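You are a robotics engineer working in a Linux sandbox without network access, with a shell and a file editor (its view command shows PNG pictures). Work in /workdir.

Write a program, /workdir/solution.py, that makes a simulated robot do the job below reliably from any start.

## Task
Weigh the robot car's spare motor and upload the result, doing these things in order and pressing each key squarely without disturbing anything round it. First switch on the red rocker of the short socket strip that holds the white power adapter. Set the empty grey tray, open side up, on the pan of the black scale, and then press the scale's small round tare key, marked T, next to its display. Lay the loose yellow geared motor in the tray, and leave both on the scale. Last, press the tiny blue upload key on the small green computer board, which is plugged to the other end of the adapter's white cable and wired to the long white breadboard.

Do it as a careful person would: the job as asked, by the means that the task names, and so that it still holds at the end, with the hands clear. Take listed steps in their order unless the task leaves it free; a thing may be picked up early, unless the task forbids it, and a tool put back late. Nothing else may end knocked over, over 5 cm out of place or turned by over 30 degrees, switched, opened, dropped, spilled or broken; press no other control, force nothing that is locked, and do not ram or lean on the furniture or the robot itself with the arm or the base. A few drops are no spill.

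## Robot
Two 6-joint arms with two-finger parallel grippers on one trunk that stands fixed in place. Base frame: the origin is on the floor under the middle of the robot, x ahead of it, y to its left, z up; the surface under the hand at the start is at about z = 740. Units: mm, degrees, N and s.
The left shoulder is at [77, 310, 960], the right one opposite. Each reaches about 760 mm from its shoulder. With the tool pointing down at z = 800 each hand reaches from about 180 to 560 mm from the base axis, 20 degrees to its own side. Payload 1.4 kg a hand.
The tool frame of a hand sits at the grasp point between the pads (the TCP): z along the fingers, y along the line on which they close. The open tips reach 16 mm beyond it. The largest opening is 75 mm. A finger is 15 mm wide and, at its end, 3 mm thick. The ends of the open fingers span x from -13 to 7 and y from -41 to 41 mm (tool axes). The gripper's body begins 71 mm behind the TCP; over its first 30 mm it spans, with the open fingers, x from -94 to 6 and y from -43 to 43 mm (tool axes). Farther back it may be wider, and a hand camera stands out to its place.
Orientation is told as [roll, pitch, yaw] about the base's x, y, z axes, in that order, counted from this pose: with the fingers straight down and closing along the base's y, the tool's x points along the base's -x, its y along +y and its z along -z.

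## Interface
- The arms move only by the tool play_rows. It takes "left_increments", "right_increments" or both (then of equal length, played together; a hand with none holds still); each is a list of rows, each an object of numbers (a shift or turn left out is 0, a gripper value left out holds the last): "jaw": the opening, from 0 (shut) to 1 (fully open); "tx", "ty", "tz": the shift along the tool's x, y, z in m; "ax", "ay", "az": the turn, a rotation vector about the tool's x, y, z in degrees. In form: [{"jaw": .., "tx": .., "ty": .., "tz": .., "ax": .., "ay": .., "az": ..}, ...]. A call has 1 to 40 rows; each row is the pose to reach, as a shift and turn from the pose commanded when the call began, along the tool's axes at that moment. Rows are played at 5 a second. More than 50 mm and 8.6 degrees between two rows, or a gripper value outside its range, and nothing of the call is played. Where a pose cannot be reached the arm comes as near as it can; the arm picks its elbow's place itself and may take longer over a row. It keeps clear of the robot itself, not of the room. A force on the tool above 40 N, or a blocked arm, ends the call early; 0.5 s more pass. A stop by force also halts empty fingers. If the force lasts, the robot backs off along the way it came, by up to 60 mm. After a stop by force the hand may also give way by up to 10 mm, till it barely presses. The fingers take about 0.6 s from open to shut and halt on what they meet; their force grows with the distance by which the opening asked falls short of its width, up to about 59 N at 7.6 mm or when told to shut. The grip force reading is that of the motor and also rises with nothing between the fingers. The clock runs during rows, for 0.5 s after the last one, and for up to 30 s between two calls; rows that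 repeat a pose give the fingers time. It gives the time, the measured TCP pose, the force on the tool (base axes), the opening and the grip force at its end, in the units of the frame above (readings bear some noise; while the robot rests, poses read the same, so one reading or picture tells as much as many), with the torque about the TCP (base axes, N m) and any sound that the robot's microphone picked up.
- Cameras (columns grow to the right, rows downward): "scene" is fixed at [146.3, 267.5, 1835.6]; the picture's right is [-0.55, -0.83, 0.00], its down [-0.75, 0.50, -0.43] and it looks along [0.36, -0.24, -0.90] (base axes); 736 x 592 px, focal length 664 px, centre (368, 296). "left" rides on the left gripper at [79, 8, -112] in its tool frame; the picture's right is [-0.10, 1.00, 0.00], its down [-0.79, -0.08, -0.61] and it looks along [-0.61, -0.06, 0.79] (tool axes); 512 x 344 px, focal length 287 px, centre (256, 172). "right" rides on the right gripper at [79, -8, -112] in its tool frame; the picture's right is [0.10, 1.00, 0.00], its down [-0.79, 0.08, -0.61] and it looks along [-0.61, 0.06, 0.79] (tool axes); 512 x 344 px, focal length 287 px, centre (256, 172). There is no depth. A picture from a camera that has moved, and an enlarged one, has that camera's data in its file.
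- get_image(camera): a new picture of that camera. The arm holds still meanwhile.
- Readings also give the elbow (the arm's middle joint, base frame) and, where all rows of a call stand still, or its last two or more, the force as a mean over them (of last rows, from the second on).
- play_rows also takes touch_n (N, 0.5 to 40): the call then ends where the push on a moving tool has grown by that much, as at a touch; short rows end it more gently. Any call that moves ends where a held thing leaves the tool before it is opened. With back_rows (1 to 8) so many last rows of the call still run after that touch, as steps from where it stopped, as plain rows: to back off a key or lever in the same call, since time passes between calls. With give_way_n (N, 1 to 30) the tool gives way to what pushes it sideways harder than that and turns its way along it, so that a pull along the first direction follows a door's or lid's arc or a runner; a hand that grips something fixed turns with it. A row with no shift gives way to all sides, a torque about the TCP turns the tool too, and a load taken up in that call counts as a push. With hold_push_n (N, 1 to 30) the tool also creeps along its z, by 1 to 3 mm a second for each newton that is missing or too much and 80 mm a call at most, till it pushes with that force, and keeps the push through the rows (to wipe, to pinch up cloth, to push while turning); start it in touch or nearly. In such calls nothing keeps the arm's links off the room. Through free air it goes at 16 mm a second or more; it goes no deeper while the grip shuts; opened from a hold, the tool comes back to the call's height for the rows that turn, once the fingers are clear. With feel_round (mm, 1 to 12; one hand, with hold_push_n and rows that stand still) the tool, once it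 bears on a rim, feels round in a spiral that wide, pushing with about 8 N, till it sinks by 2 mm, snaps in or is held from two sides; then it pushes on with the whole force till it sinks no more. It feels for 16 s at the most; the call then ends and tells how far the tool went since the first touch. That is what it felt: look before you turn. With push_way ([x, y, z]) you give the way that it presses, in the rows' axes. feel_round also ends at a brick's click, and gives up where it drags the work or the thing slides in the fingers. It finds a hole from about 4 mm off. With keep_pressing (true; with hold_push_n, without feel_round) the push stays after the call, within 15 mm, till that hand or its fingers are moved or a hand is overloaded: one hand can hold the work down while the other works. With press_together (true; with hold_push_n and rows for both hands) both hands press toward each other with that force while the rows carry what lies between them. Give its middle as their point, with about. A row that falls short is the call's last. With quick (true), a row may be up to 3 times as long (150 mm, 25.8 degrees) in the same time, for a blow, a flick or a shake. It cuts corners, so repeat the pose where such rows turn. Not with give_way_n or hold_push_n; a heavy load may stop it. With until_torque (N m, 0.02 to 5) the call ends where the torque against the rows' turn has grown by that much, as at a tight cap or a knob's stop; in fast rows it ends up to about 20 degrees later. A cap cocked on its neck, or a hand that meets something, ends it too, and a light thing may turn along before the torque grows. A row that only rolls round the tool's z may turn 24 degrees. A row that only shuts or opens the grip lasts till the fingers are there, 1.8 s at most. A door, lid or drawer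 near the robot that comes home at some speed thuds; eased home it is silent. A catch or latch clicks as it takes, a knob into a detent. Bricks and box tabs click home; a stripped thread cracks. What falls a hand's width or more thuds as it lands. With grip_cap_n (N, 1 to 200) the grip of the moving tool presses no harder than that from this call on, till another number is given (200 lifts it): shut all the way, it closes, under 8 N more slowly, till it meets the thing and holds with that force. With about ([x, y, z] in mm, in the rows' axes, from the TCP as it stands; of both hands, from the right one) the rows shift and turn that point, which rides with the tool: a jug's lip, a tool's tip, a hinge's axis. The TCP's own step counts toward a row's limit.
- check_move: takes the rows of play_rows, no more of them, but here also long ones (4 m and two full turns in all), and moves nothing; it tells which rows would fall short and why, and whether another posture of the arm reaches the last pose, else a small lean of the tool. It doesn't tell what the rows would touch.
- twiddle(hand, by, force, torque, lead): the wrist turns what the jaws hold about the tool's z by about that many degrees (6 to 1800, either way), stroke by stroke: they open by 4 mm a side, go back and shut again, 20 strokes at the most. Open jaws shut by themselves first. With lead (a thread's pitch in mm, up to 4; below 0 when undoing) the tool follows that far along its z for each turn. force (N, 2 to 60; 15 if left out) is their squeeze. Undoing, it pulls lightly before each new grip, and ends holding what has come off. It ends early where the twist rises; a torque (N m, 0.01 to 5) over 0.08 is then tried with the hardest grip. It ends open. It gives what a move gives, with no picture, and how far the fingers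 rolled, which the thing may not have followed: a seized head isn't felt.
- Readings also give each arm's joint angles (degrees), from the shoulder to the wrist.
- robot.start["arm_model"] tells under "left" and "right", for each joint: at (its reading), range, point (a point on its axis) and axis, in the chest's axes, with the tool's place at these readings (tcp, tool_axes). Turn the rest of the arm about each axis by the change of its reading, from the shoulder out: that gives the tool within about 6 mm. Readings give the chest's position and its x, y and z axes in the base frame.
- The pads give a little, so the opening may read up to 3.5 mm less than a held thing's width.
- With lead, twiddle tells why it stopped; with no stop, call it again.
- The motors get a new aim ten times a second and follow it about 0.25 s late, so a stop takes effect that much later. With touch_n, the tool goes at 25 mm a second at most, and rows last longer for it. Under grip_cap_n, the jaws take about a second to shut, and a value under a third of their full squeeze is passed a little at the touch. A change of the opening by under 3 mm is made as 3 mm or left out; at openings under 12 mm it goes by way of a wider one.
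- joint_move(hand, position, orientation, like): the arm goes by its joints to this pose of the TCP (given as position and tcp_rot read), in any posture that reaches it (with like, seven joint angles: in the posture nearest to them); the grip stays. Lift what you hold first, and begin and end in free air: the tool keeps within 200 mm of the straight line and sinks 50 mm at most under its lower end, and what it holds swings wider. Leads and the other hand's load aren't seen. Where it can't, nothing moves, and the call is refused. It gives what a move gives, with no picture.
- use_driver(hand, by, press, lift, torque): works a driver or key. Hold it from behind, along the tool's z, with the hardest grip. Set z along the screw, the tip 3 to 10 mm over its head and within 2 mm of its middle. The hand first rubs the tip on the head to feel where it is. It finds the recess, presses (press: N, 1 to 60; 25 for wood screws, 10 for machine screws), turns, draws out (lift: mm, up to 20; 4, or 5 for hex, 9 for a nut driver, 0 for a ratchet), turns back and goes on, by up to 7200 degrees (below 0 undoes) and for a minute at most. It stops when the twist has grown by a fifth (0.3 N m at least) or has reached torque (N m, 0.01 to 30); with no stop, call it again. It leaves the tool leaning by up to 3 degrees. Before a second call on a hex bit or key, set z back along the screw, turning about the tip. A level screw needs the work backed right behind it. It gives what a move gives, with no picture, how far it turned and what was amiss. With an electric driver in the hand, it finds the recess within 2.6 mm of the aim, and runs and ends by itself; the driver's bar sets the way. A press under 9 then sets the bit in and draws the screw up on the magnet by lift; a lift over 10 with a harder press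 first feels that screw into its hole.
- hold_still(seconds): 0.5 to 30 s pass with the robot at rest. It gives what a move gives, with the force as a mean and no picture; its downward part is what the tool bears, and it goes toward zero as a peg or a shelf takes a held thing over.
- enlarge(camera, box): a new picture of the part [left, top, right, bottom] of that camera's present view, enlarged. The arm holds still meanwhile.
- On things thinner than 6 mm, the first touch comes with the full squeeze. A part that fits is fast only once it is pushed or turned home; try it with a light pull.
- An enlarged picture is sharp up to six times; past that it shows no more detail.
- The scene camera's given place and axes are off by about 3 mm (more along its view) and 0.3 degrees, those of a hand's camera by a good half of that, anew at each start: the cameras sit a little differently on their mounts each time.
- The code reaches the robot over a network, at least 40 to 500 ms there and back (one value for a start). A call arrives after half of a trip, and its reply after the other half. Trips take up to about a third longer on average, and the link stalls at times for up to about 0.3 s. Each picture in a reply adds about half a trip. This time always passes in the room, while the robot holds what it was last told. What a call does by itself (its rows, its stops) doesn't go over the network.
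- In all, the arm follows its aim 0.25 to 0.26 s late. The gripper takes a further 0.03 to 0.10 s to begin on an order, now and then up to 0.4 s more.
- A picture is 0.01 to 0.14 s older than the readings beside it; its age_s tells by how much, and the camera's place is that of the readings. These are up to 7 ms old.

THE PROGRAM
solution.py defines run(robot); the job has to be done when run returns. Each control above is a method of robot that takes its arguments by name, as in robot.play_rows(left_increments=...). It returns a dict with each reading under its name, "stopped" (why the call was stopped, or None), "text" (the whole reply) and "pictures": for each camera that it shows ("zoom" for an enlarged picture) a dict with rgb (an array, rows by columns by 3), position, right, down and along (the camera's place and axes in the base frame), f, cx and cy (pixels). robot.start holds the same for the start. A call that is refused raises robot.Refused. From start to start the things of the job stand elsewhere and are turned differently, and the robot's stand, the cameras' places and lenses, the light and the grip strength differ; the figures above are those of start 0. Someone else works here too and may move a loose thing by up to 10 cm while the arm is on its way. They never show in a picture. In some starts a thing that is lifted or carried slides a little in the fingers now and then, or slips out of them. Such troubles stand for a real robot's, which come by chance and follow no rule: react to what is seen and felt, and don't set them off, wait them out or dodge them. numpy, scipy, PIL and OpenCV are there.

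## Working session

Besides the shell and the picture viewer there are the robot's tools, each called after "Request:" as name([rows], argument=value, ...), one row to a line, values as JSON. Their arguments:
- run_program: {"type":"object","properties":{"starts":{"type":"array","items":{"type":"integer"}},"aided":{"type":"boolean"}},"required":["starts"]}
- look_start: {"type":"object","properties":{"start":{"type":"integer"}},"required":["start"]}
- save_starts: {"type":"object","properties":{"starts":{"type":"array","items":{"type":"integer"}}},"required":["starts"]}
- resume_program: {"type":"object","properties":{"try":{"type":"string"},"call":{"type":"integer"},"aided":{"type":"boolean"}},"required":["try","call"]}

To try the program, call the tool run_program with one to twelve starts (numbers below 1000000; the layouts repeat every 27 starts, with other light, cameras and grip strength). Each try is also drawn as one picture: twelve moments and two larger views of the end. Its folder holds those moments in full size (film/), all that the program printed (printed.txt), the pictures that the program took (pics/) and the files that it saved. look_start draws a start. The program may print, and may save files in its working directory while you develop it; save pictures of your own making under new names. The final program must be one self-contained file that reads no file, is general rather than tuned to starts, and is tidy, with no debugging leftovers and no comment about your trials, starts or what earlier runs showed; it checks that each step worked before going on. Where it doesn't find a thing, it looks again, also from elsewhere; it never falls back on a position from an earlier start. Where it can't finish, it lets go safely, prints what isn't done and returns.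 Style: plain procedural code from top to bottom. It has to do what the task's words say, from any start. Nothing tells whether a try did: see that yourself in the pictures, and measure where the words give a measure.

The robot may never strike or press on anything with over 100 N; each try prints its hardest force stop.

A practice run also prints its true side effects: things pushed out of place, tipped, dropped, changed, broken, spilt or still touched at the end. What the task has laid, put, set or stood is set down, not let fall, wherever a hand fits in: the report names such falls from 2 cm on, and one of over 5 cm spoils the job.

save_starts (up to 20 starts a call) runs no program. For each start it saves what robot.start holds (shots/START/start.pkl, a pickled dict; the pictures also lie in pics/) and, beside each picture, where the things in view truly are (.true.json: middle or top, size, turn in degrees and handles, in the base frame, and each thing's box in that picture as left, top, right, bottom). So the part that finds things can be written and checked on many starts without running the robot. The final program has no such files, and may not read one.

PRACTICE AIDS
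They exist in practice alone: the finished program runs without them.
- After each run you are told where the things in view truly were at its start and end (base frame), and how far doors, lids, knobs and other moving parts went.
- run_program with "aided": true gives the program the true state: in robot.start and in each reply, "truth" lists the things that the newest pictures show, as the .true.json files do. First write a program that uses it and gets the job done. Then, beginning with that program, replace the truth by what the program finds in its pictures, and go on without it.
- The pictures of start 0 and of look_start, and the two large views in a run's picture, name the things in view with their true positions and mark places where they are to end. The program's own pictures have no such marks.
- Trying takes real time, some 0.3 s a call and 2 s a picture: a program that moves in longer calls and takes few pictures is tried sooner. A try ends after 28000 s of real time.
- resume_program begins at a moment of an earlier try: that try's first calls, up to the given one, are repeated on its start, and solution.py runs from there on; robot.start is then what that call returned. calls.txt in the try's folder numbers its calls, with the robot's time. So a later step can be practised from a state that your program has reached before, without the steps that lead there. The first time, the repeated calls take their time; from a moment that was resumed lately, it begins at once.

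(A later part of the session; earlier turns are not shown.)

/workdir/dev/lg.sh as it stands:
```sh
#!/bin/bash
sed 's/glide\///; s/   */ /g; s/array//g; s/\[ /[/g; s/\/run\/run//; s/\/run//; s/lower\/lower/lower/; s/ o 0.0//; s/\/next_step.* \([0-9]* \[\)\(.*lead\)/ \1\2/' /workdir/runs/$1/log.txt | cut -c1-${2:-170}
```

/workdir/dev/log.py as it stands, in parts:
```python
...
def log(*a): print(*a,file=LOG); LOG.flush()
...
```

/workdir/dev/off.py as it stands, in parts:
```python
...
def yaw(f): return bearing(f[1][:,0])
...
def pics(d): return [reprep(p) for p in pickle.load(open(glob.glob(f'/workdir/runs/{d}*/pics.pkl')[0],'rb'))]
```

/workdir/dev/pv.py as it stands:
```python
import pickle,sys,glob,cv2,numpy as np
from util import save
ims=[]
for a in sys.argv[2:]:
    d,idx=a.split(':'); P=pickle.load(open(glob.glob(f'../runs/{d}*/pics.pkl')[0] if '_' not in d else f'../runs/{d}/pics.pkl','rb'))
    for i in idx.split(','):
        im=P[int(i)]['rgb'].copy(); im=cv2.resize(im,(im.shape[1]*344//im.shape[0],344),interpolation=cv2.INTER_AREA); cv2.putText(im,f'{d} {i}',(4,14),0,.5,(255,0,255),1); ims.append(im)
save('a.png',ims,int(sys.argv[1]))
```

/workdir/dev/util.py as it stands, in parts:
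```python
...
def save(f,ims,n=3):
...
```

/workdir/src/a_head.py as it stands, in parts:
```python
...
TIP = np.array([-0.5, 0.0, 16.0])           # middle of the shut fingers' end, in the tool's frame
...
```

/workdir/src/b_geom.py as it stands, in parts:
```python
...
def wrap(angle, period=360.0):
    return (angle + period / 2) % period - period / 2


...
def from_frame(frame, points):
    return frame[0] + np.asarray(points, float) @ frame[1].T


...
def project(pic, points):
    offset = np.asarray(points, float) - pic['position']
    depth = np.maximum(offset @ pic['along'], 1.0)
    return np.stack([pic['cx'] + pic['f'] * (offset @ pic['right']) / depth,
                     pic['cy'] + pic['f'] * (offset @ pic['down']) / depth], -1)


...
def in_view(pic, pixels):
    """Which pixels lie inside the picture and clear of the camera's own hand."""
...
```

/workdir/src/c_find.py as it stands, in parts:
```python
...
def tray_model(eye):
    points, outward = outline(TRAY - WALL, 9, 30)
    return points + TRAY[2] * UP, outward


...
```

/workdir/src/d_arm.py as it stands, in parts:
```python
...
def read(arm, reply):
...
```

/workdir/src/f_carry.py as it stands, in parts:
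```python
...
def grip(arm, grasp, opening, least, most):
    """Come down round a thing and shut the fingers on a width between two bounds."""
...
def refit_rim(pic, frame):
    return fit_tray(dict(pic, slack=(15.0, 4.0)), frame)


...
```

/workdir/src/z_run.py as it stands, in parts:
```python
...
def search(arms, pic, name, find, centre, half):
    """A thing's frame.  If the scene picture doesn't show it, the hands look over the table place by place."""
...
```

View /workdir/runs/025_start14/film.png

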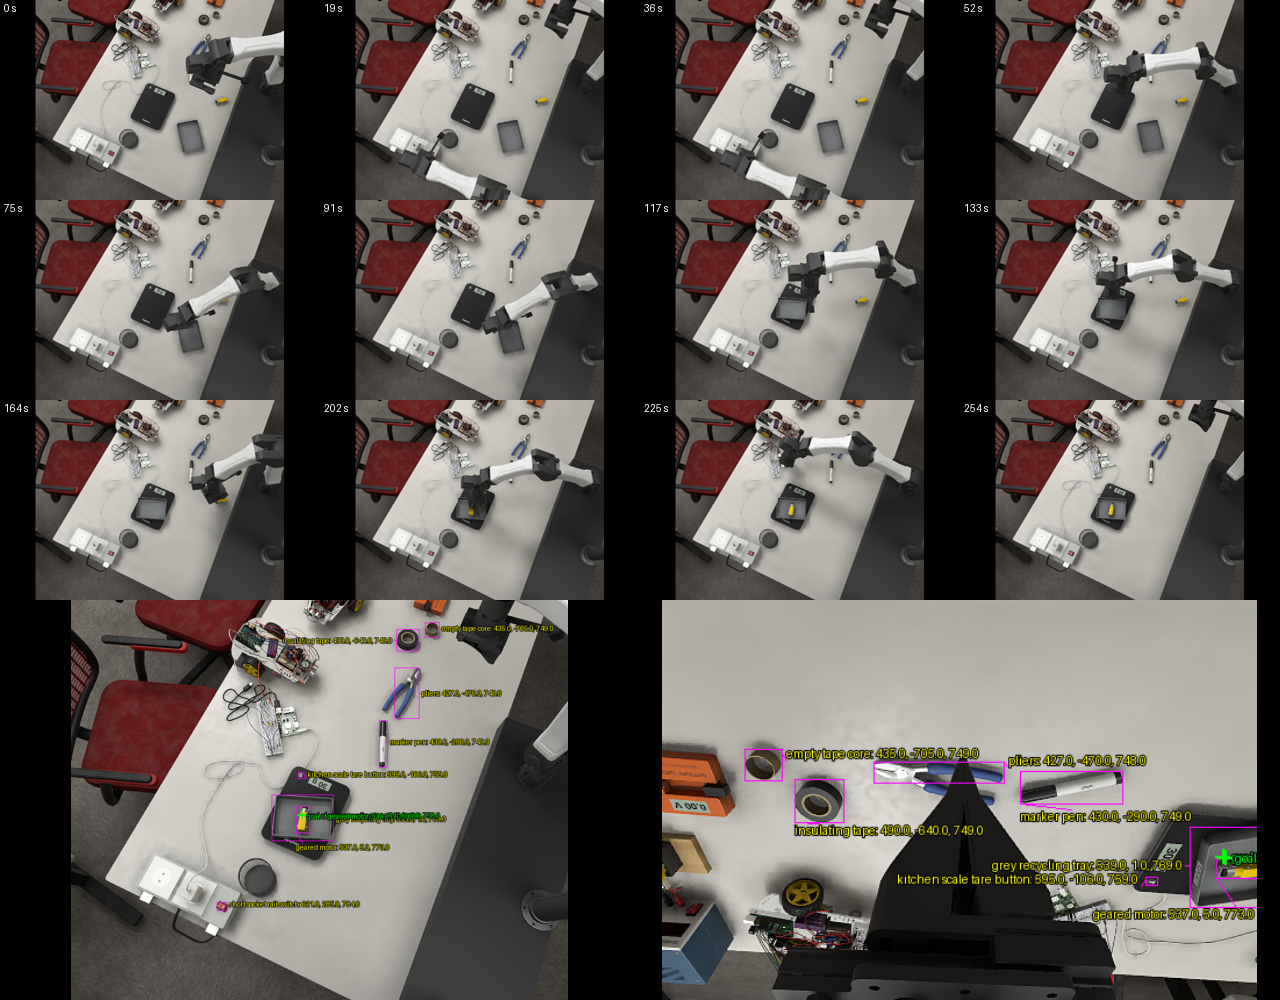

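Request:
run_program(starts=[5,7,10,12,15,20], aided=true)

```text
start 5: the program ran to its end; ended at 230 s after 193 calls; force stops 0; side effects: none; picture: runs/026_start5/film.png
truly, at the start (base frame, mm): short socket rail switch middle [619.0, 235.0, 784.0], turned to -12.0 degrees (shut -12.0, open 12.0); grey recycling tray middle [333.0, 56.0, 751.0], turned -60.0 degrees; kitchen scale pan top [540.0, -52.0, 758.0], turned 0.0 degrees; kitchen scale tare button middle [595.0, -156.0, 759.0], slid to -0.0 (shut 0.0, open 2.0); geared motor middle [403.0, -157.0, 751.0], turned 141.0 degrees; grey recycling tray floor top [333.0, 56.0, 742.0], turned -60.0 degrees; kitchen scale middle [540.0, -70.0, 749.0], turned 0.0 degrees; marker pen middle [430.0, -340.0, 749.0], turned -70.0 degrees; pen pot middle [570.0, 140.0, 789.0], turned -90.0 degrees
truly, at the end (base frame, mm): short socket rail switch middle [621.0, 235.0, 784.0], turned to 11.9 degrees (shut -12.0, open 12.0); grey recycling tray middle [545.0, -46.0, 769.0], turned 1.0 degrees; kitchen scale pan top [540.0, -52.0, 758.0], turned 0.0 degrees; kitchen scale tare button middle [595.0, -156.0, 759.0], slid to -0.0 (shut 0.0, open 2.0); geared motor middle [539.0, -46.0, 773.0], turned 135.0 degrees; grey recycling tray floor top [545.0, -46.0, 760.0], turned 1.0 degrees; pliers middle [427.0, -520.0, 748.0], turned -98.0 degrees; marker pen middle [430.0, -340.0, 749.0], turned -70.0 degrees; insulating tape middle [490.0, -690.0, 749.0], turned -90.0 degrees; empty tape core middle [435.0, -755.0, 749.0], turned -90.0 degrees
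truly, parts that move: short socket rail switch turns from -12 (shut) to 12 (open) degrees: -12 at the start, -12 to 12 on the way, 11.9 at the end; kitchen scale tare button slides from 0 (shut) to 2 (open) mm: -0 at the start, -0 to 2 on the way, -0 at the end; upload button slides from 0 (shut) to 1 (open) mm: -0 at the start, -0 to 1 on the way, -0 at the end
The motor is weighed and the result uploaded.

start 7: the program ran to its end; ended at 287 s after 203 calls; force stops 0; side effects: none; picture: runs/026_start7/film.png
truly, at the start (base frame, mm): short socket rail switch middle [619.0, 285.0, 784.0], turned to -12.0 degrees (shut -12.0, open 12.0); grey recycling tray middle [258.0, 74.0, 751.0], turned -5.0 degrees; kitchen scale pan top [540.0, -2.0, 758.0], turned 0.0 degrees; kitchen scale tare button middle [595.0, -106.0, 759.0], slid to -0.0 (shut 0.0, open 2.0); geared motor middle [394.0, -121.0, 751.0], turned -158.0 degrees; grey recycling tray floor top [258.0, 74.0, 742.0], turned -5.0 degrees; marker pen middle [430.0, -290.0, 749.0], turned -70.0 degrees; kitchen scale middle [540.0, -20.0, 749.0], turned 0.0 degrees; pliers middle [427.0, -470.0, 748.0], turned -98.0 degrees; computer power plug middle [651.0, -238.0, 744.0], turned -54.0 degrees
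truly, at the end (base frame, mm): short socket rail switch middle [621.0, 285.0, 784.0], turned to 12.0 degrees (shut -12.0, open 12.0); grey recycling tray middle [547.0, -8.0, 769.0], turned -170.0 degrees; kitchen scale pan top [540.0, -2.0, 758.0], turned 0.0 degrees; kitchen scale tare button middle [595.0, -106.0, 759.0], slid to -0.0 (shut 0.0, open 2.0); geared motor middle [544.0, -11.0, 773.0], turned 149.0 degrees; grey recycling tray floor top [547.0, -8.0, 760.0], turned -170.0 degrees; pliers middle [427.0, -470.0, 748.0], turned -98.0 degrees; marker pen middle [430.0, -290.0, 749.0], turned -70.0 degrees; insulating tape middle [490.0, -640.0, 749.0], turned -90.0 degrees; empty tape core middle [435.0, -705.0, 749.0], turned -90.0 degrees
truly, parts that move: short socket rail switch turns from -12 (shut) to 12 (open) degrees: -12 at the start, -12 to 12 on the way, 12 at the end; kitchen scale tare button slides from 0 (shut) to 2 (open) mm: -0 at the start, -0 to 2 on the way, -0 at the end; upload button slides from 0 (shut) to 1 (open) mm: -0 at the start, -0 to 1 on the way, -0 at the end
Trouble: the motor is not where it was seen
The motor is weighed and the result uploaded.

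start 10: the program ran to its end; ended at 258 s after 192 calls; force stops 0; side effects: none; picture: runs/026_start10/film.png
truly, at the start (base frame, mm): short socket rail switch middle [619.0, 235.0, 784.0], turned to -12.0 degrees (shut -12.0, open 12.0); grey recycling tray middle [319.0, -38.0, 751.0], turned -166.0 degrees; kitchen scale pan top [540.0, -52.0, 758.0], turned 0.0 degrees; kitchen scale tare button middle [595.0, -156.0, 759.0], slid to -0.0 (shut 0.0, open 2.0); geared motor middle [267.0, -223.0, 751.0], turned 9.0 degrees; grey recycling tray floor top [319.0, -38.0, 742.0], turned -166.0 degrees; kitchen scale middle [540.0, -70.0, 749.0], turned 0.0 degrees; marker pen middle [430.0, -340.0, 749.0], turned -70.0 degrees; pen pot middle [570.0, 140.0, 789.0], turned -90.0 degrees
truly, at the end (base frame, mm): short socket rail switch middle [621.0, 235.0, 784.0], turned to 12.0 degrees (shut -12.0, open 12.0); grey recycling tray middle [544.0, -55.0, 769.0], turned 180.0 degrees; kitchen scale pan top [540.0, -52.0, 758.0], turned 0.0 degrees; kitchen scale tare button middle [595.0, -156.0, 759.0], slid to -0.0 (shut 0.0, open 2.0); geared motor middle [518.0, -57.0, 773.0], turned 45.0 degrees; grey recycling tray floor top [544.0, -55.0, 760.0], turned 180.0 degrees; pliers middle [427.0, -520.0, 748.0], turned -98.0 degrees; marker pen middle [430.0, -340.0, 749.0], turned -70.0 degrees; insulating tape middle [490.0, -690.0, 749.0], turned -90.0 degrees; empty tape core middle [435.0, -755.0, 749.0], turned -90.0 degrees
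truly, parts that move: short socket rail switch turns from -12 (shut) to 12 (open) degrees: -12 at the start, -12 to 12 on the way, 12 at the end; kitchen scale tare button slides from 0 (shut) to 2 (open) mm: -0 at the start, -0 to 0.7 on the way, -0 at the end; upload button slides from 0 (shut) to 1 (open) mm: -0 at the start, -0 to 1 on the way, -0 at the end
The motor is weighed and the result uploaded.

start 12: the program ran to its end; ended at 275 s after 200 calls; force stops 0; side effects: none; picture: runs/026_start12/film.png
truly, at the start (base frame, mm): short socket rail switch middle [619.0, 235.0, 784.0], turned to -12.0 degrees (shut -12.0, open 12.0); grey recycling tray middle [322.0, -134.0, 751.0], turned 63.0 degrees; kitchen scale pan top [540.0, -52.0, 758.0], turned 0.0 degrees; kitchen scale tare button middle [595.0, -156.0, 759.0], slid to -0.0 (shut 0.0, open 2.0); geared motor middle [451.0, -222.0, 751.0], turned -129.0 degrees; grey recycling tray floor top [322.0, -134.0, 742.0], turned 63.0 degrees; marker pen middle [430.0, -340.0, 749.0], turned -70.0 degrees; kitchen scale middle [540.0, -70.0, 749.0], turned 0.0 degrees; pliers middle [427.0, -520.0, 748.0], turned -98.0 degrees; computer power plug middle [651.0, -288.0, 744.0], turned -54.0 degrees; jumper wire middle [696.0, -239.0, 774.0]; jumper wire middle [702.0, -227.0, 781.0]; jumper wire middle [721.0, -273.0, 810.0]
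truly, at the end (base frame, mm): short socket rail switch middle [621.0, 235.0, 784.0], turned to 12.0 degrees (shut -12.0, open 12.0); grey recycling tray middle [549.0, -56.0, 769.0], turned -180.0 degrees; kitchen scale pan top [540.0, -52.0, 758.0], turned 0.0 degrees; kitchen scale tare button middle [595.0, -156.0, 759.0], slid to -0.0 (shut 0.0, open 2.0); geared motor middle [528.0, -63.0, 773.0], turned -165.0 degrees; grey recycling tray floor top [549.0, -56.0, 760.0], turned -180.0 degrees; pliers middle [427.0, -520.0, 748.0], turned -98.0 degrees; marker pen middle [430.0, -340.0, 749.0], turned -70.0 degrees; insulating tape middle [490.0, -690.0, 749.0], turned -90.0 degrees; empty tape core middle [435.0, -755.0, 749.0], turned -90.0 degrees
truly, parts that move: short socket rail switch turns from -12 (shut) to 12 (open) degrees: -12 at the start, -12 to 12 on the way, 12 at the end; kitchen scale tare button slides from 0 (shut) to 2 (open) mm: -0 at the start, -0 to 2 on the way, -0 at the end; upload button slides from 0 (shut) to 1 (open) mm: -0 at the start, -0 to 1 on the way, -0 at the end
The motor is weighed and the result uploaded.

start 15: the program ran to its end; ended at 275 s after 196 calls; force stops 0; side effects: none; picture: runs/026_start15/film.png
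truly, at the start (base frame, mm): short socket rail switch middle [619.0, 235.0, 784.0], turned to -12.0 degrees (shut -12.0, open 12.0); grey recycling tray middle [266.0, -3.0, 751.0], turned -124.0 degrees; kitchen scale pan top [540.0, -52.0, 758.0], turned 0.0 degrees; kitchen scale tare button middle [595.0, -156.0, 759.0], slid to -0.0 (shut 0.0, open 2.0); geared motor middle [283.0, -212.0, 751.0], turned 141.0 degrees; grey recycling tray floor top [266.0, -3.0, 742.0], turned -124.0 degrees; marker pen middle [430.0, -340.0, 749.0], turned -70.0 degrees; kitchen scale middle [540.0, -70.0, 749.0], turned 0.0 degrees
truly, at the end (base frame, mm): short socket rail switch middle [621.0, 235.0, 784.0], turned to 12.0 degrees (shut -12.0, open 12.0); grey recycling tray middle [545.0, -61.0, 769.0], turned 0.0 degrees; kitchen scale pan top [540.0, -52.0, 758.0], turned 0.0 degrees; kitchen scale tare button middle [595.0, -156.0, 759.0], slid to -0.0 (shut 0.0, open 2.0); geared motor middle [516.0, -60.0, 773.0], turned -136.0 degrees; grey recycling tray floor top [545.0, -61.0, 760.0], turned 0.0 degrees; pliers middle [427.0, -520.0, 748.0], turned -98.0 degrees; marker pen middle [430.0, -340.0, 749.0], turned -70.0 degrees; insulating tape middle [490.0, -690.0, 749.0], turned -90.0 degrees; empty tape core middle [435.0, -755.0, 749.0], turned -90.0 degrees
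truly, parts that move: short socket rail switch turns from -12 (shut) to 12 (open) degrees: -12 at the start, -12 to 12 on the way, 12 at the end; kitchen scale tare button slides from 0 (shut) to 2 (open) mm: -0 at the start, -0 to 1.6 on the way, -0 at the end; upload button slides from 0 (shut) to 1 (open) mm: -0 at the start, -0 to 1 on the way, -0 at the end
The motor is weighed and the result uploaded.

start 20: the program ran to its end; ended at 305 s after 237 calls; force stops 0; side effects: none; picture: runs/026_start20/film.png
truly, at the start (base frame, mm): short socket rail switch middle [619.0, 285.0, 784.0], turned to -12.0 degrees (shut -12.0, open 12.0); grey recycling tray middle [264.0, 75.0, 751.0], turned -145.0 degrees; kitchen scale pan top [540.0, -2.0, 758.0], turned 0.0 degrees; kitchen scale tare button middle [595.0, -106.0, 759.0], slid to -0.0 (shut 0.0, open 2.0); geared motor middle [246.0, -87.0, 751.0], turned -175.0 degrees; grey recycling tray floor top [264.0, 75.0, 742.0], turned -145.0 degrees; marker pen middle [430.0, -290.0, 749.0], turned -70.0 degrees; kitchen scale middle [540.0, -20.0, 749.0], turned 0.0 degrees
truly, at the end (base frame, mm): short socket rail switch middle [621.0, 285.0, 784.0], turned to 12.0 degrees (shut -12.0, open 12.0); grey recycling tray middle [544.0, -3.0, 769.0], turned 180.0 degrees; kitchen scale pan top [540.0, -2.0, 758.0], turned 0.0 degrees; kitchen scale tare button middle [595.0, -106.0, 759.0], slid to -0.0 (shut 0.0, open 2.0); geared motor middle [513.0, -7.0, 773.0], turned 14.0 degrees; grey recycling tray floor top [544.0, -3.0, 760.0], turned 180.0 degrees; pliers middle [427.0, -470.0, 748.0], turned -98.0 degrees; marker pen middle [430.0, -290.0, 749.0], turned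 -70.0 degrees; insulating tape middle [490.0, -640.0, 749.0], turned -90.0 degrees; empty tape core middle [435.0, -705.0, 749.0], turned -90.0 degrees
truly, parts that move: short socket rail switch turns from -12 (shut) to 12 (open) degrees: -12 at the start, -12 to 12 on the way, 12 at the end; kitchen scale tare button slides from 0 (shut) to 2 (open) mm: -0 at the start, -0 to 2 on the way, -0 at the end; upload button slides from 0 (shut) to 1 (open) mm: -0 at the start, -0 to 1 on the way, -0 at the end
Trouble: the right arm was stopped: stopped in row 12 (right hand): the held thing left the tool; the commanded pose is now the measured one
The motor is weighed and the result uploaded.
```

```bash
cd /workdir && dev/lg.sh 026_start10 200 | awk '/STEP 10000/{c++} c==2' | sed -n 8,34p | cut -c1-150; echo; dev/lg.sh 026_start20 260 | awk '/STEP 11100/{c++} c>=1' | grep -v "pic \|swing\|creep" | sed 's/lead \[[^]]*\]//' | head -56 | cut -c1-200
```

```text
 pic 17
 sight 1.6 error [-0.6 1.6 -4.5 -0.9 -0.6 1.2] tip rel [55.1 2.3 73.6]
131.7 r aim_at/tare 3 [602.2 -150.4 808.3] lead [0.09 1.05 -0.86 0.43 0.3 -0.25] F [-9.2 -3.6 0.1] 
133.4 r aim_at/tare 5 [599.9 -151.4 787.6] lead [-0.03 0.83 0.05 -0.31 0.31 -0.23] F [-3.8 -0.6 1.8] 
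 pic 18
 sight 2.0 error [-0. -0.3 -4.3 -0.6 -0.4 1.1] tip rel [62.1 3.8 29.8]
 lower to [594.5 -157.2 761.3] tilt 13 q [19.5 63.6 49. 54.3 90.3 -84.2]
136.4 r swing/lower 2 [5.2 3. 21. ] lead [0. 0.87 0.03 -0.1 0.26 -0.18] F [-2.8 -0.1 1.2] 
137.5 r swing/lower 2 [3.1 2.5 15. ] lead [-0.06 0.98 -0.21 0.05 0.11 -0.2 ] F [-1.7 -0.2 1.5] 
138.4 r swing/lower 1 [4.6 3.1 12.5] lead [-0.11 0.63 -0.17 0.1 0.32 -0.23] F [-8.8 -3.6 0.7] 
139.3 r swing/lower 1 [4.1 1.3 12.9] lead [-0.04 0.52 0.15 -0.12 0.35 -0.2 ] F [-3.5 -1.5 0.9] 
140.5 r swing/lower 2 [2.6 0.8 9.8] lead [-0.07 0.71 0.35 -0.4 0.3 -0.21] F [-1.2 -1.1 1.4] 
141.7 r swing/lower 2 [2.1 1.1 6.4] lead [-0.11 0.99 -0.29 0.31 0.31 -0.16] F [7. 1.2 0. ] 
142.8 r swing/lower 2 [-0.4 -0.5 1.6] lead [-0.08 0.32 0.52 -0.62 0.21 -0.2 ] F [-11.3 -3. 0.4] 
143.9 r swing/lower 2 [0.2 -0.5 -0.5] lead [-0.03 0.95 -0.28 0.35 0.28 -0.16] F [0.5 0.2 1.8] 
145.0 r swing/lower 2 [-0.2 -0.4 -1. ] lead [-0.07 0.91 0.14 -0.02 0.2 -0.19] F [-6. -1.7 1.5] heard: click
 LOWERED True [-0.2 -0.4 -1. ]
 pic 19
146.4 r push/press/tare 2 [-0.4 -0.4 -2.9] lead [-0.05 1.36 0.1 0.68 -0.04 -0.13] F [-7.6 -2.2 2.4] 
148.6 r press/tare 7 [6.9 0.9 21.3] lead [0.08 -1.2 0.24 -0.22 0.27 -0.16] F [8.8 2.8 -2.4] 
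150.3 r withdraw/park 5 [-4.1 -2.7 54.6] lead [0.15 -1.15 0.42 0.22 0.19 0.32] F [12.6 4.7 -1.5] 
152.5 r withdraw/park 7 [6.8 1.2 157. ] lead [0.23 -0.95 0.02 -0.08 0.53 0.24] F [-3.8 -1.3 -3.6] 
153.9 r travel [272.3 -452.5 996.7] [-30.7 5.4 91.5 82.9 90.4 -30.9] lead [-0.15 -0.46 0.74 -0.02 -0.43 0.05] 
 scenepic 20
STEP 11100
 scenepic 21
 FOUND scale [538.2 -157.2 758. ] -0

STEP 11100
 FOUND scale [538. -113.1 758. ] 0
 FOUND tray [535. -10. 758.] 0
 FOUND motor [243.1 -95.9 740. ] -84
 plan [243.1 -95.9 740. ] -84 ('hold', ([3., 0., 5.]), 'y', ([-0., -1., 0.]), 'z', ([0.2, -0. , -1. ]), 'goal', ([513., -10., 760.]), '105', 'spin -171') 3.8s
203.1 r travel [243.2 -92.1 917.4] [56.6 16.9 97.7 72.8 93.8 -32.6]  
205.3 r approach/move_motor 8 [241.8 -94.3 797. ]  F [0.9 0.8 2.8] o 40.0 
 sight 10.4 error [7.8 -6. 8. -3.2 0.6 6.8] tip rel [5.8 -2.9 63.3]
207.9 r approach/move_motor 1 [243.3 -95.4 796.3]  F [1.5 1.2 1.2] o 40.0 
 sight 1.4 error [7.5 -6.6 6.8 -3.7 0.3 7.3] tip rel [-0.2 -0.5 55. ]
210.6 r grip/move_motor 1 [241.6 -99.9 789.2]  F [-0.4 0.9 1. ] o 40.0 
212.1 r grip/move_motor 4 [242.8 -99.9 772.4]  F [-0.5 -1.4 2.1] o 40.0 
 lower to [243.4 -98.9 745. ] tilt 12 q [57.6 30.5 116.6 40.2 94.5 -29.9]
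 LOWERED True [-0.3 -1. 1.9]
223.6 r grip/move_motor 1 [-0.3 -1.5 2.5]  F [0.8 3.4 3.3] o 40.0 
224.9 r set_jaw/grip/move_motor/next 2 [-0.9 -1.5 2.2]  F [0. 2.2 3. ] o 17.4 
226.8 r carry/move_motor 6 [-0.5 -0.5 31.2]  F [0.9 -0.4 -3.3] o 17.4 
227.6 r carry/move_motor 1 [-0.3 0.1 32.1]  F [2.6 1.8 -3.6] o 17.4 
230.7 r carry/move_motor 12 [30.1 15.7 27.4]  F [-3.7 -3. -0.4] o 17.4 
233.8 r carry/move_motor 12 [120. 45. 29.7]  F [-4.5 -2.1 -0.2] o 17.4 
236.8 r carry/move_motor 12 [218.5 77.5 54.6]  F [-11.9 -4.9 0.6] o 17.4 
239.9 r carry/move_motor 12 [268. 91. 54.8]  F [-14.3 -5.4 -0.4] o 17.4 
240.9 r carry/move_motor 2 [269.2 91.8 54.9]  F [12.2 4.1 -1.7] o 17.4 
 lower to [512.2 -7.1 765. ] tilt 12 q [23.8 64.2 47.8 64.5 75.5 105.3]
 LOWERED True [1.5 0.6 2.4]
251.7 r set_down/move_motor/next_ste 2 [2. 2.3 3.6]  F [1.3 -0.1 2.1] o 17.4 
253.0 r set_jaw/set_down/move_motor/ 2 [2.1 1.8 3.5]  F [-2.9 -0.9 1.3] o 23.4 
254.0 r set_jaw/set_down/move_motor/ 2 [1.9 2. 3.3]  F [-4.5 -2.2 1.9] o 35.4 
256.4 r set_down/move_motor 9 [0.6 1.3 39.6]  F [0. -0.7 -1.4] o 35.4 
258.8 r withdraw/park 8 [-8.5 -5.5 150.3]  F [-5.5 -1.4 -3.4] o 35.4 
260.4 r travel [273.9 -453. 1000.8] [-30.3 5.8 90.1 83.9 90. -30.2]  
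STEP 11100
 FOUND scale [538. -113.1 758. ] 0
 FOUND tray [537.5 -7.5 758. ] 0
 FOUND motor [511.2 -14.1 760. ] 104
 FOUND computer board [692.9 -280.4 744. ] -54
266.7 r travel [701.3 -268.3 920.9] [8.1 53.1 50.3 37.3 94.4 -79. ]  
268.8 r aim_at/upload 7 [710.1 -273.8 823. ]  F [-6.3 -0.2 -0.2] 
 sight 2.6 error [-0.3 0.1 2.7 -3.6 0.2 4.3] tip rel [16.2 8.5 80.1]
272.1 r aim_at/upload 3 [706.7 -272.2 794.4]  F [-7.5 -0.7 1.8] 
273.3 r aim_at/upload 3 [711.6 -269.5 786.7]  F [-1.7 -0.9 1.4] 
 sight 1.6 error [-0.1 -1.4 3.3 -4.1 -0. 3.8] tip rel [18.8 9.1 43.2]
 lower to [701.7 -275.3 756. ] tilt 37 q [7.2 66.1 54.8 22.4 92.6 -80.4]
 LOWERED True [1.1 0.4 -2.1]
293.6 r push/press/upload 2 [1. 0.4 -3. ]  F [-10.1 -0.9 5. ] 
295.6 r press/upload 7 [8.6 2.8 19.6]  F [9.1 0.7 -3.2] 
297.5 r withdraw/park 6 [9.3 2.4 59.5]  F [-3.3 -0.9 -1.8] 
299.8 r withdraw/park 7 [10. 2.6 166.8]  F [15.5 1.4 1.7] 
301.2 r travel [269.8 -451.4 1005.2] [-29.9 5.5 89.9 84.8 90.6 -30.6]  
STEP 11111
 FOUND scale [538. -113.1 758. ] 0
 FOUND tray [537.5 -7.5 758. ] 0
 FOUND motor [511.4 -14.1 760. ] 105
```

```bash
cd /workdir && dev/lg.sh 026_start20 260 | awk '/STEP 10000/{c++} c>=1&&c<=3' | grep -v "swing\|creep" | sed 's/lead \[[^]]*\]//' | sed -n 14,75p | cut -c1-220; grep -n "left the tool" runs/026_start20/calls.txt | cut -c1-200
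```

```text
 sight 2.4 error [0.9 -1.4 1.8 -2.9 -0.9 5.8] tip rel [-20.8 3.7 77.8]
 plan [260. 70. 740.] 36 ('hold', ([73.5, 0. , 6. ]), 'y', ([-1., 0., 0.]), 'z', ([0., 0., -1.]), 'goal', ([537.6, -9.1, 758. ]), '-160', 'spin -196') 1.6s
64.7 r withdraw/go_over 6 [496.2 -118.6 914.1]  F [-6.5 -4.3 -3.7] 
65.8 r travel [331.5 62.5 908.1] [57.4 46.2 52.2 79.5 87.7 -63.1]  
67.1 r approach/move_tray 3 [332.4 56.6 869.2]  F [4.1 8.2 0.8] o 29.9 
 pic 10
 sight 6.4 error [-5.3 -0.6 3.2 -2. -4.5 6.2] tip rel [66.2 -12.7 130.5]
69.7 r approach/move_tray 1 [332.6 58.3 873.1]  F [-1.4 -1.4 0.1] o 29.9 
 pic 11
 sight 1.9 error [-5.7 -0.5 5. -1.7 -5.2 6. ] tip rel [72.3 -11.5 134.8]
73.8 r move_tray 9 [319.6 112.2 793. ]  F [-2.4 -4.3 1.1] o 29.9 
 pic 12
 sight 10.2 error [2.8 -1.5 -0.5 -1.3 -2.4 6.6] tip rel [68. 41.3 47.5]
76.4 r move_tray 2 [316.8 110.1 787.8]  F [0.3 0.3 -1.5] o 29.9 
 pic 13
 sight None error [2.8 -1.5 -0.5 -1.3 -2.4 6.6] tip rel [56.8 40.4 48.1]
78.9 r grip/move_tray 1 [321.3 115.2 793.7]  F [-2.2 -4.8 -1.2] o 29.9 
80.3 r grip/move_tray 4 [320.4 113.8 775.9]  F [0.1 0.1 2.1] o 29.9 
 lower to [319.5 113.2 746. ] tilt 0 q [61.6 64.5 47.9 67.1 87.3 -57.7]
 LOWERED False [-2. -1.1 -0.3]
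 pic 14
87.2 r set_jaw/grip/move_tray/next_ 2 [-1.9 -0.9 -0.4]  F [-1.1 -2.6 1.2] o 2.3 
89.6 r carry/move_tray 8 [1.3 -0.7 32.2]  F [-2.4 -2.9 -1.5] o 2.3 
90.5 r carry/move_tray 1 [-0. 0. 35.4]  F [-1. -1.6 -1.2] o 2.3 
93.6 r carry/move_tray 12 [39.1 -31.5 37.6]  F [-5.5 -8.7 -0.7] o 2.3 
96.7 r carry/move_tray 12 [97.8 -110.4 35.1]  F [-5.4 -4.3 -0.5] stopped in row 12 (right hand): the held thing left the tool; the commanded pose is now the measured one
TROUBLE the right arm was stopped: stopped in row 12 (right hand): the held thing left the tool; the commanded pose is now the measured one
100.0 r withdraw/park 5 [88.6 -118.3 63.9]  F [5. 5.3 -0.3] 
102.5 r withdraw/park 7 [90.4 -115.8 173.8]  F [-2.9 -2.8 -2.7] 
104.1 r travel [273.6 -453.2 1000.7] [-30.2 5.9 90. 84. 90.3 -30. ]  
STEP 10000
 scenepic 15
 FOUND scale [538. -113.1 758. ] 0
 FOUND tray [340. 45. 740.] 156
 FOUND motor [243.2 -96. 740. ] -84
107.7 r travel [535.9 -96.8 919.5] [27.4 46.1 51.3 65.4 89.8 -57.6]  
109.6 r approach/sight_scale 6 [516.4 -110.4 834.7]  F [-4.2 -1.9 0.7] 
 pic 16
 sight 0.6 error [0.8 -1.9 1.6 -2.8 -1.1 5.8] tip rel [-21.6 2.2 76.4]
 plan [340. 45. 740.] 156 ('hold', ([73.5, 0. , 6. ]), 'y', ([1., -0., 0.]), 'z', ([-0. , -0.2, -1. ]), 'goal', ([537.6, -9.1, 758. ]), '-180', 'spin 24') 0.7s
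113.9 r withdraw/go_over 6 [504.5 -115.6 910.8]  F [1. 0. -0.7] 
115.3 r travel [262.4 -5.5 912.8] [54.8 15.8 97.5 53.3 86.5 -5.2]  
116.8 r approach/move_tray 4 [261.3 -5.2 857.3]  F [-0.2 0.7 2. ] o 29.9 
 pic 17
 sight 2.9 error [-0.3 -2.2 -1.1 -2.5 -2.9 3.8] tip rel [-79.9 -50.7 113.2]
120.9 r move_tray 9 [273.1 74.5 794.6]  F [-3.9 -5.9 -0.1] o 29.9 
 pic 18
 sight 4.2 error [3.1 -4.6 -2.1 -2.3 -3. 4.1] tip rel [-63.6 27.2 53.8]
123.3 r move_tray 1 [273.3 73.9 794. ]  F [-1.2 -2.9 0.7] o 29.9 
 pic 19
 sight 0.3 error [3. -4.5 -1.8 -2.3 -3. 4.1] tip rel [-66.8 29. 54.2]
125.7 r grip/move_tray 1 [272. 74.6 790.8]  F [-1.8 -4.6 1.6] o 29.9 
127.2 r grip/move_tray 4 [273.2 73.5 773. ]  F [-0.7 -0.8 1.4] o 29.9 
 lower to [272.9 74.9 746. ] tilt 12 q [59.5 42.4 89.5 35.9 85.9 -1.5]
 LOWERED False [-0.4 -2.1 0.1]
 pic 20
135.1 r set_jaw/grip/move_tray/next_ 2 [0.7 -0. 0.3]  F [0.4 1.6 2.3] o 2.1 
137.3 r carry/move_tray 8 [-1.9 -2.3 31.4]  F [0.8 0.5 -3.6] o 2.1 
138.4 r carry/move_tray 2 [-0.5 0.8 37.7]  F [1.3 0.2 -2.6] o 2.1 
141.4 r carry/move_tray 12 [90.2 -41.7 36.1]  F [-6.4 -5.7 -0.4] o 2.1 
144.5 r carry/move_tray 12 [189.7 -83.7 36.3]  F [-6.2 -3.4 -0.2] o 2.1 
 lower to [464.1 -9.4 764. ] tilt 12 q [35.4 57.2 60.4 54. 78. -48. ]
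```

```bash
cd /workdir && cat > dev/sm.sh <<'EOF'
#!/bin/bash
# short summary of a run
/workdir/dev/lg.sh $1 240 | grep "STEP\|sight \|plan\|LOWERED\|TROUBLE\|TIP\|set_jaw/grip\|FOUND ${2:-zzz}" | sed 's/lead \[[^]]*\]//; s/ error \[/ [/; s/tip rel.*//; s/.*set_jaw\/grip.* o /grip /; s/LOWERED/L/; s/ sight/s/; s/(.hold., //; s/[()\x27,]//g' | cut -c1-150 | tr '\n' '|' | sed 's/STEP/\nSTEP/g; s/  */ /g'; echo
EOF
chmod +x dev/sm.sh; dev/sm.sh 026_start7 motor; for s in 5 10 12 15; do echo; echo == $s; dev/sm.sh 026_start$s | sed 's/ \[[^]]* [^]]* [^]]* [^]]* [^]]* [^]]*\] / /g; s/plan[^|]*|//g'; done
```

```text
STEP 00000| TIP left [1.4 -0.8 17.7]|s 7.8 [-4.3 -2.3 6.1 -1.8 -1.8 -2.9] |s 2.5 [-4.3 -0.4 4.5 -2.1 -1.7 -2.6] | L True [-0.2 0.1 -3.4]|
STEP 10000| FOUND motor [394.6 -128.6 740. ] -69| TIP right [-0.3 -1.7 15.8]|s 2.3 [-2.2 -0.3 -0.6 -2.8 -1.7 0.6] | plan [255. 70. 740.] 176 [-73.5 0. 6. ] y [1. -0. 0.] z [0. 0. -1.] goal [541.1 -7.6 758. ] 10 spin -166 1.2s|s 2.0 [-3.4 1.3 -0.5 -1.5 -2. 2.1] |s 2.7 [-2.9 -1.3 -0.1 -1.9 -2.9 1.6] | L False [-1.5 -2. 0.8]|grip 2.3 | L True [-0.5 -0.3 7. ]|
STEP 10000| FOUND motor [394.6 -128.6 740. ] -69|s 0.9 [-3. -0.3 -1. -2.9 -1. 0.5] |s 4.1 [-2.4 -4.2 -0.4 -2.2 -1.1 0.2] | L True [-1.1 -0.3 -3.8]|
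STEP 11100| FOUND motor [394.6 -128.6 740. ] -69| plan [394.6 -128.6 740. ] -69 [3. 0. 5.] y [-0. -1. 0.] z [-0.4 0. -0.9] goal [542.5 -12.5 760. ] -120 spin -51 7.3s|s None [-2.2 -0.3 -0.6 -2.8 -1.7 0.6] |s None [-2.2 -0.3 -0.6 -2.8 -1.7 0.6] |s None [-2.2 -0.3 -0.6 -2.8 -1.7 0.6] |TROUBLE the motor is not where it was seen|
STEP 11100| FOUND motor [337.3 -65.8 740. ] -58| plan [337.3 -65.8 740. ] -58 [3. 0. 5.] y [-0. -1. 0.] z [-0.4 0. -0.9] goal [542.5 -12.5 760. ] -120 spin -62 4.2s|s 12.6 [4.6 -10.1 3.3 -2.7 -1.3 3.4] |s 2.5 [3.3 -10.7 1.3 -1.7 -0.9 2.9] | L True [-1.6 -0.7 1. ]|grip 17.4 | L True [1.8 1.1 3.8]|
STEP 11100| FOUND motor [544.1 -15.9 760. ] -121|s 1.1 [-2.9 -1. -0.8 -0.8 -0.6 0.3] |s 3.3 [-2.4 -4.2 0.2 -1.4 -0.5 -0.4] | L True [0.4 0.4 -1.4]|
STEP 11111| FOUND motor [544.1 -15.9 760. ] -121|

== 5

STEP 00000| TIP left [-0.5 -1.6 17. ]|s 10.5 |s 3.4 | L True [0.7 -0.1 -4. ]|
STEP 10000| TIP right [-1.3 1.2 18. ]|s 18.7 |s 5.4 |s 3.0 | s 21.0 |s 1.0 |s 2.1 | L False [-0. -0.6 0.2]|grip 2.2 | L True [-0.2 -0.5 4.9]|
STEP 10000|s 7.9 |s 1.7 | L True [-0.4 -0.5 -1.5]|
STEP 11100| s 12.7 |s 2.2 | L False [-1.1 -0.2 0.7]|grip 17.5 | L True [1.7 0.6 -2. ]|
STEP 11100|s 20.2 |s 3.5 | L True [0.1 0.7 -1.6]|
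STEP 11111|

== 10

STEP 00000| TIP left [-2.3 -0.8 18.8]|s 10.2 |s 2.5 | L True [0.6 -0.2 -5.7]|
STEP 10000| TIP right [-2.4 0.4 12. ]|s 5.6 |s 0.9 | s 6.1 |s 0.4 |s None | L False [-2.3 -0.9 -0.5]|grip 2.2 | L True [1.4 -0.1 -2.5]|
STEP 10000|s 1.6 |s 2.0 | L True [-0.2 -0.4 -1. ]|
STEP 11100| s 6.8 |s 1.4 | L False [-1.9 -1.1 -1.6]|grip 17.5 | L True [1.6 0.1 0.8]|
STEP 11100|s 3.3 |s 3.4 | L True [0.9 -0.5 -1.4]|
STEP 11111|

== 12

STEP 00000| TIP left [-1.1 -0.5 16. ]|s 9.9 |s 0.6 | L True [2.4 -0.5 -3.5]|
STEP 10000| TIP right [1.7 0.6 16.9]|s 7.3 |s 1.6 | s 7.9 |s 0.5 |s 3.9 | L False [0.1 0.3 -0.6]|grip 2.2 | L True [-0.2 -0.1 -5.1]|
STEP 10000|s 3.0 |s 1.9 | L True [0.3 0.1 -3.8]|
STEP 11100| s 2.7 | L False [-2.4 -0.2 -0.4]|grip 17.4 | L True [0.8 0.9 0.5]|
STEP 11100|s 9.0 |s None |s 3.9 |s 2.5 | L True [-0.9 -0.3 -2.8]|
STEP 11111|

== 15

STEP 00000| TIP left [-1.4 -0.5 16.4]|s 8.5 |s 1.1 | L True [1.5 0.1 -2.5]|
STEP 10000| TIP right [-0.6 0.7 15.4]|s 3.7 | s 5.8 |s 1.7 |s 1.8 | L False [-0.8 -0.9 -1.1]|grip 2.2 | L True [-0.4 -1.3 -3.3]|
STEP 10000|s 1.7 |s 1.0 | L True [-2.4 -0.3 -3.2]|
STEP 11100| s 9.7 |s 1.4 | L False [-1.9 -1.3 0.9]|grip 17.6 | L True [-0.1 -0.3 -2.4]|
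STEP 11100|s 1.4 |s None |s 3.9 |s 3.5 | L True [-0.6 -0.4 -2. ]|
STEP 11111|
```

```bash
cd /workdir && for s in 026_start10 026_start12 026_start15 025_start28 026_start20; do echo $s $(grep -B1 "sight None" runs/$s/log.txt | grep pic); done; cat dev/off.py
```

```text
026_start10 pic 13
026_start12 pic 30
026_start15 pic 30
025_start28 pic 31
026_start20 pic 13
import pickle,glob,json,sys,time
for f in sorted(glob.glob('/workdir/src/[a-y]_*.py')): exec(open(f).read())
np.set_printoptions(precision=1,suppress=True,linewidth=220)
class R: pass
def arms(n):
    r=R(); r.start=pickle.load(open(f'/workdir/shots/{n}/start.pkl','rb')); return make_arm(r,'left'),make_arm(r,'right')
def yaw(f): return bearing(f[1][:,0])
def reprep(p):
    p['colour']=(p['rgb']/p['white']).astype(np.float32); return p
def pics(d): return [reprep(p) for p in pickle.load(open(glob.glob(f'/workdir/runs/{d}*/pics.pkl')[0],'rb'))]
```

```bash
cd /workdir/dev && python3 pv.py 3 026_start10:13 026_start20:12,13 026_start12:30 026_start15:30 025_start28:31
```

```text
(no output)
```

View /workdir/dev/a.png

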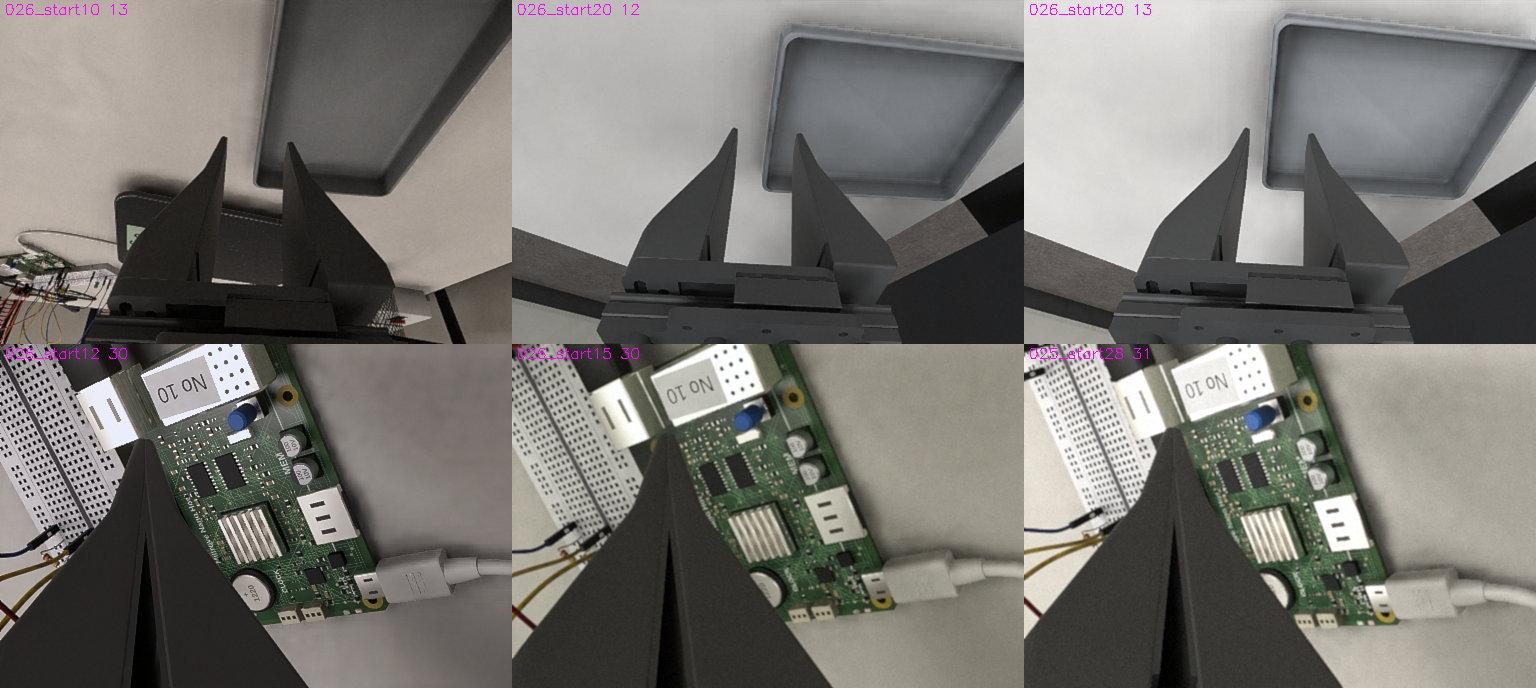

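```bash
cd /workdir/dev && cat > t30.py <<'EOF'
exec(open('/workdir/dev/off.py').read())
from util import save
import re
views=[]
for d in sys.argv[1:]:
  for r in sorted(glob.glob(f'../runs/{d}*')):
    L=open(r+'/log.txt').read().split('\n'); P=None
    for a,b in zip(L,L[1:]):
        if re.search(r' r move_tray/',a) and b.startswith('  pic'):
            P=P or pics(r.split('/')[-1]); views.append((r.split('/')[-1],P[int(b.split()[1])]))
ims=[]
_fe=fit_edges
def fit_edges(*a,**k):
    global LAST
    LAST=_fe(*a,**k); return LAST
for n,p in views:
    fr=p['frame']; f=refit_rim(p,fr); g,good=LAST
    shown=in_view(p, project(p, from_frame(g, tray_model(None)[0])))
    print(n,f is not None,g[0]-fr[0],round(wrap(yaw(g)-yaw(fr)),1),np.degrees(g[1][:2,2]),good.reshape(4,-1).sum(1),shown.reshape(4,-1).sum(1))
    im=p['rgb'].copy()
    for q,k in zip(project(p,from_frame(g,tray_model(None)[0])),good): cv2.circle(im,(int((q[0]-.5)*16),int((q[1]-.5)*16)),14,(0,255,0) if k else (255,0,0),-1,cv2.LINE_AA,4)
    ims.append(im[:230,:] )
save('a.png',ims[:15],3)
EOF
python3 t30.py 025 026
```

```text
Traceback (most recent call last):
  File "/workdir/dev/t30.py", line 23, in <module>
    save('a.png',ims[:15],3)
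    ~~~~^^^^^^^^^^^^^^^^^^^^
  File "/workdir/dev/util.py", line 25, in save
    h=max(i.shape[0] for i in ims); w=max(i.shape[1] for i in ims)
ValueError: max() iterable argument is empty
```

View /workdir/dev/a.png

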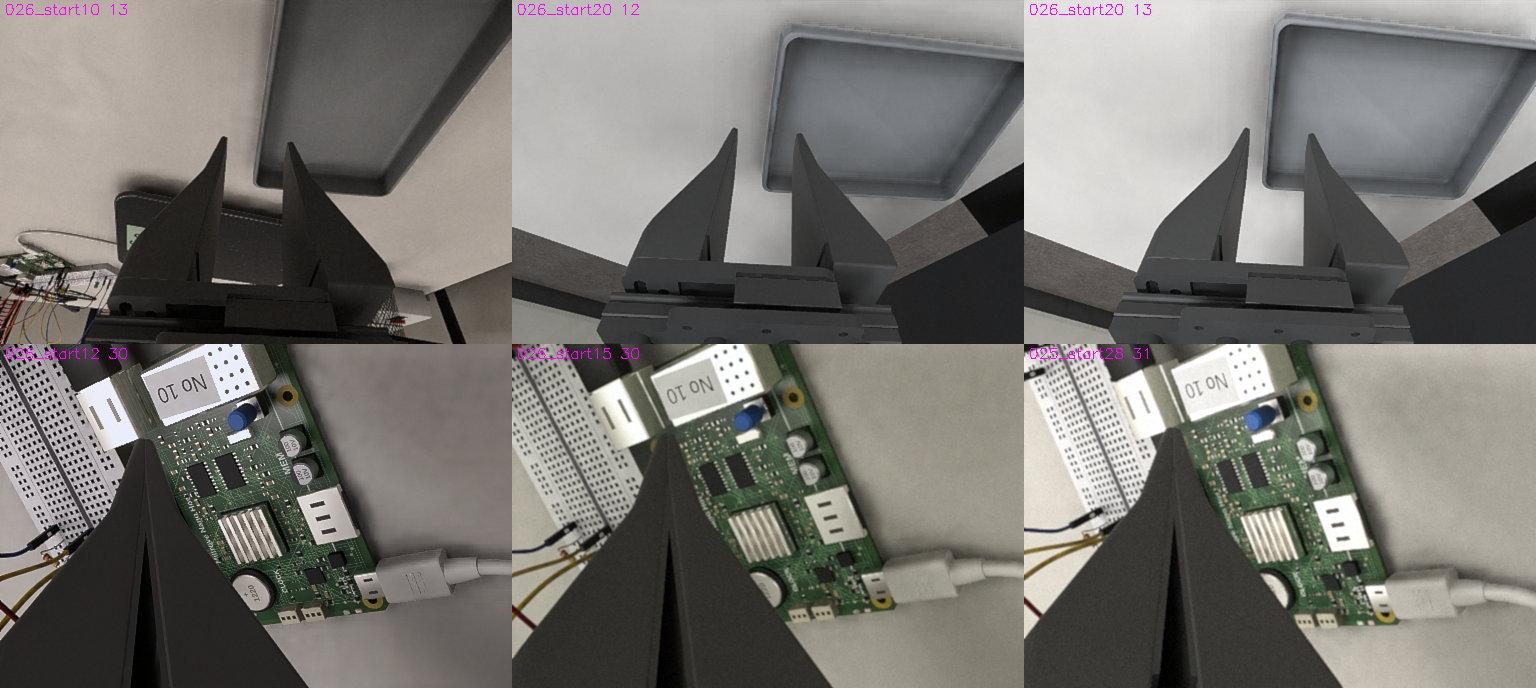

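```bash
cd /workdir/dev && sed -i "s# r move_tray/# r glide/move_tray#" t30.py && python3 t30.py 025 026
```

```text
025_start14 True [ 6.9 -6.9  7.6] 0.1 [0. 2.] [15 25  5 26] [28 28 16 29]
025_start14 True [-2.6 -1.1  0.9] 1.4 [1.  1.5] [30 19  2 19] [30 23 17 27]
025_start28 True [-2.6  3.4 -1.2] 0.0 [ 0.2 -0.4] [18 24 22  1] [20 30 23  8]
026_start10 False [ 24.    9.1 -21.1] -0.0 [-0.4  3.1] [ 1  3 30 24] [30  7 30 30]
026_start12 True [ 2.4 -3.1 -0.9] -0.3 [-0.5  0.3] [15 30 19  2] [17 30 20 16]
026_start15 True [ 0.6  0.8 -1.7] -0.3 [-0.5  0.2] [16 30 20  6] [18 30 20 14]
026_start20 True [-6.4  1.6  2.3] -0.5 [-2.9  0.2] [19 30 27 10] [25 30 28 15]
026_start20 False [ 10.5 -12.7   0. ] -0.5 [ 0.2 -0.3] [19 22  0  1] [21 29  8 21]
026_start20 True [-3.6  1.9  0.9] -0.3 [0.1 0.2] [15 30 21  0] [17 30 22  8]
026_start20 True [ 0.  -0.2 -0.2] -0.1 [-0.   0.1] [13 30 21  0] [15 30 22  6]
026_start5 True [-0.5  1.9  0.2] -0.3 [ 0.6 -0.2] [14 30 22  0] [16 30 22  6]
026_start7 True [-1.4  2.3  0.7] 0.5 [ 0.9 -0.3] [30 13 16 28] [30 25 16 28]
```

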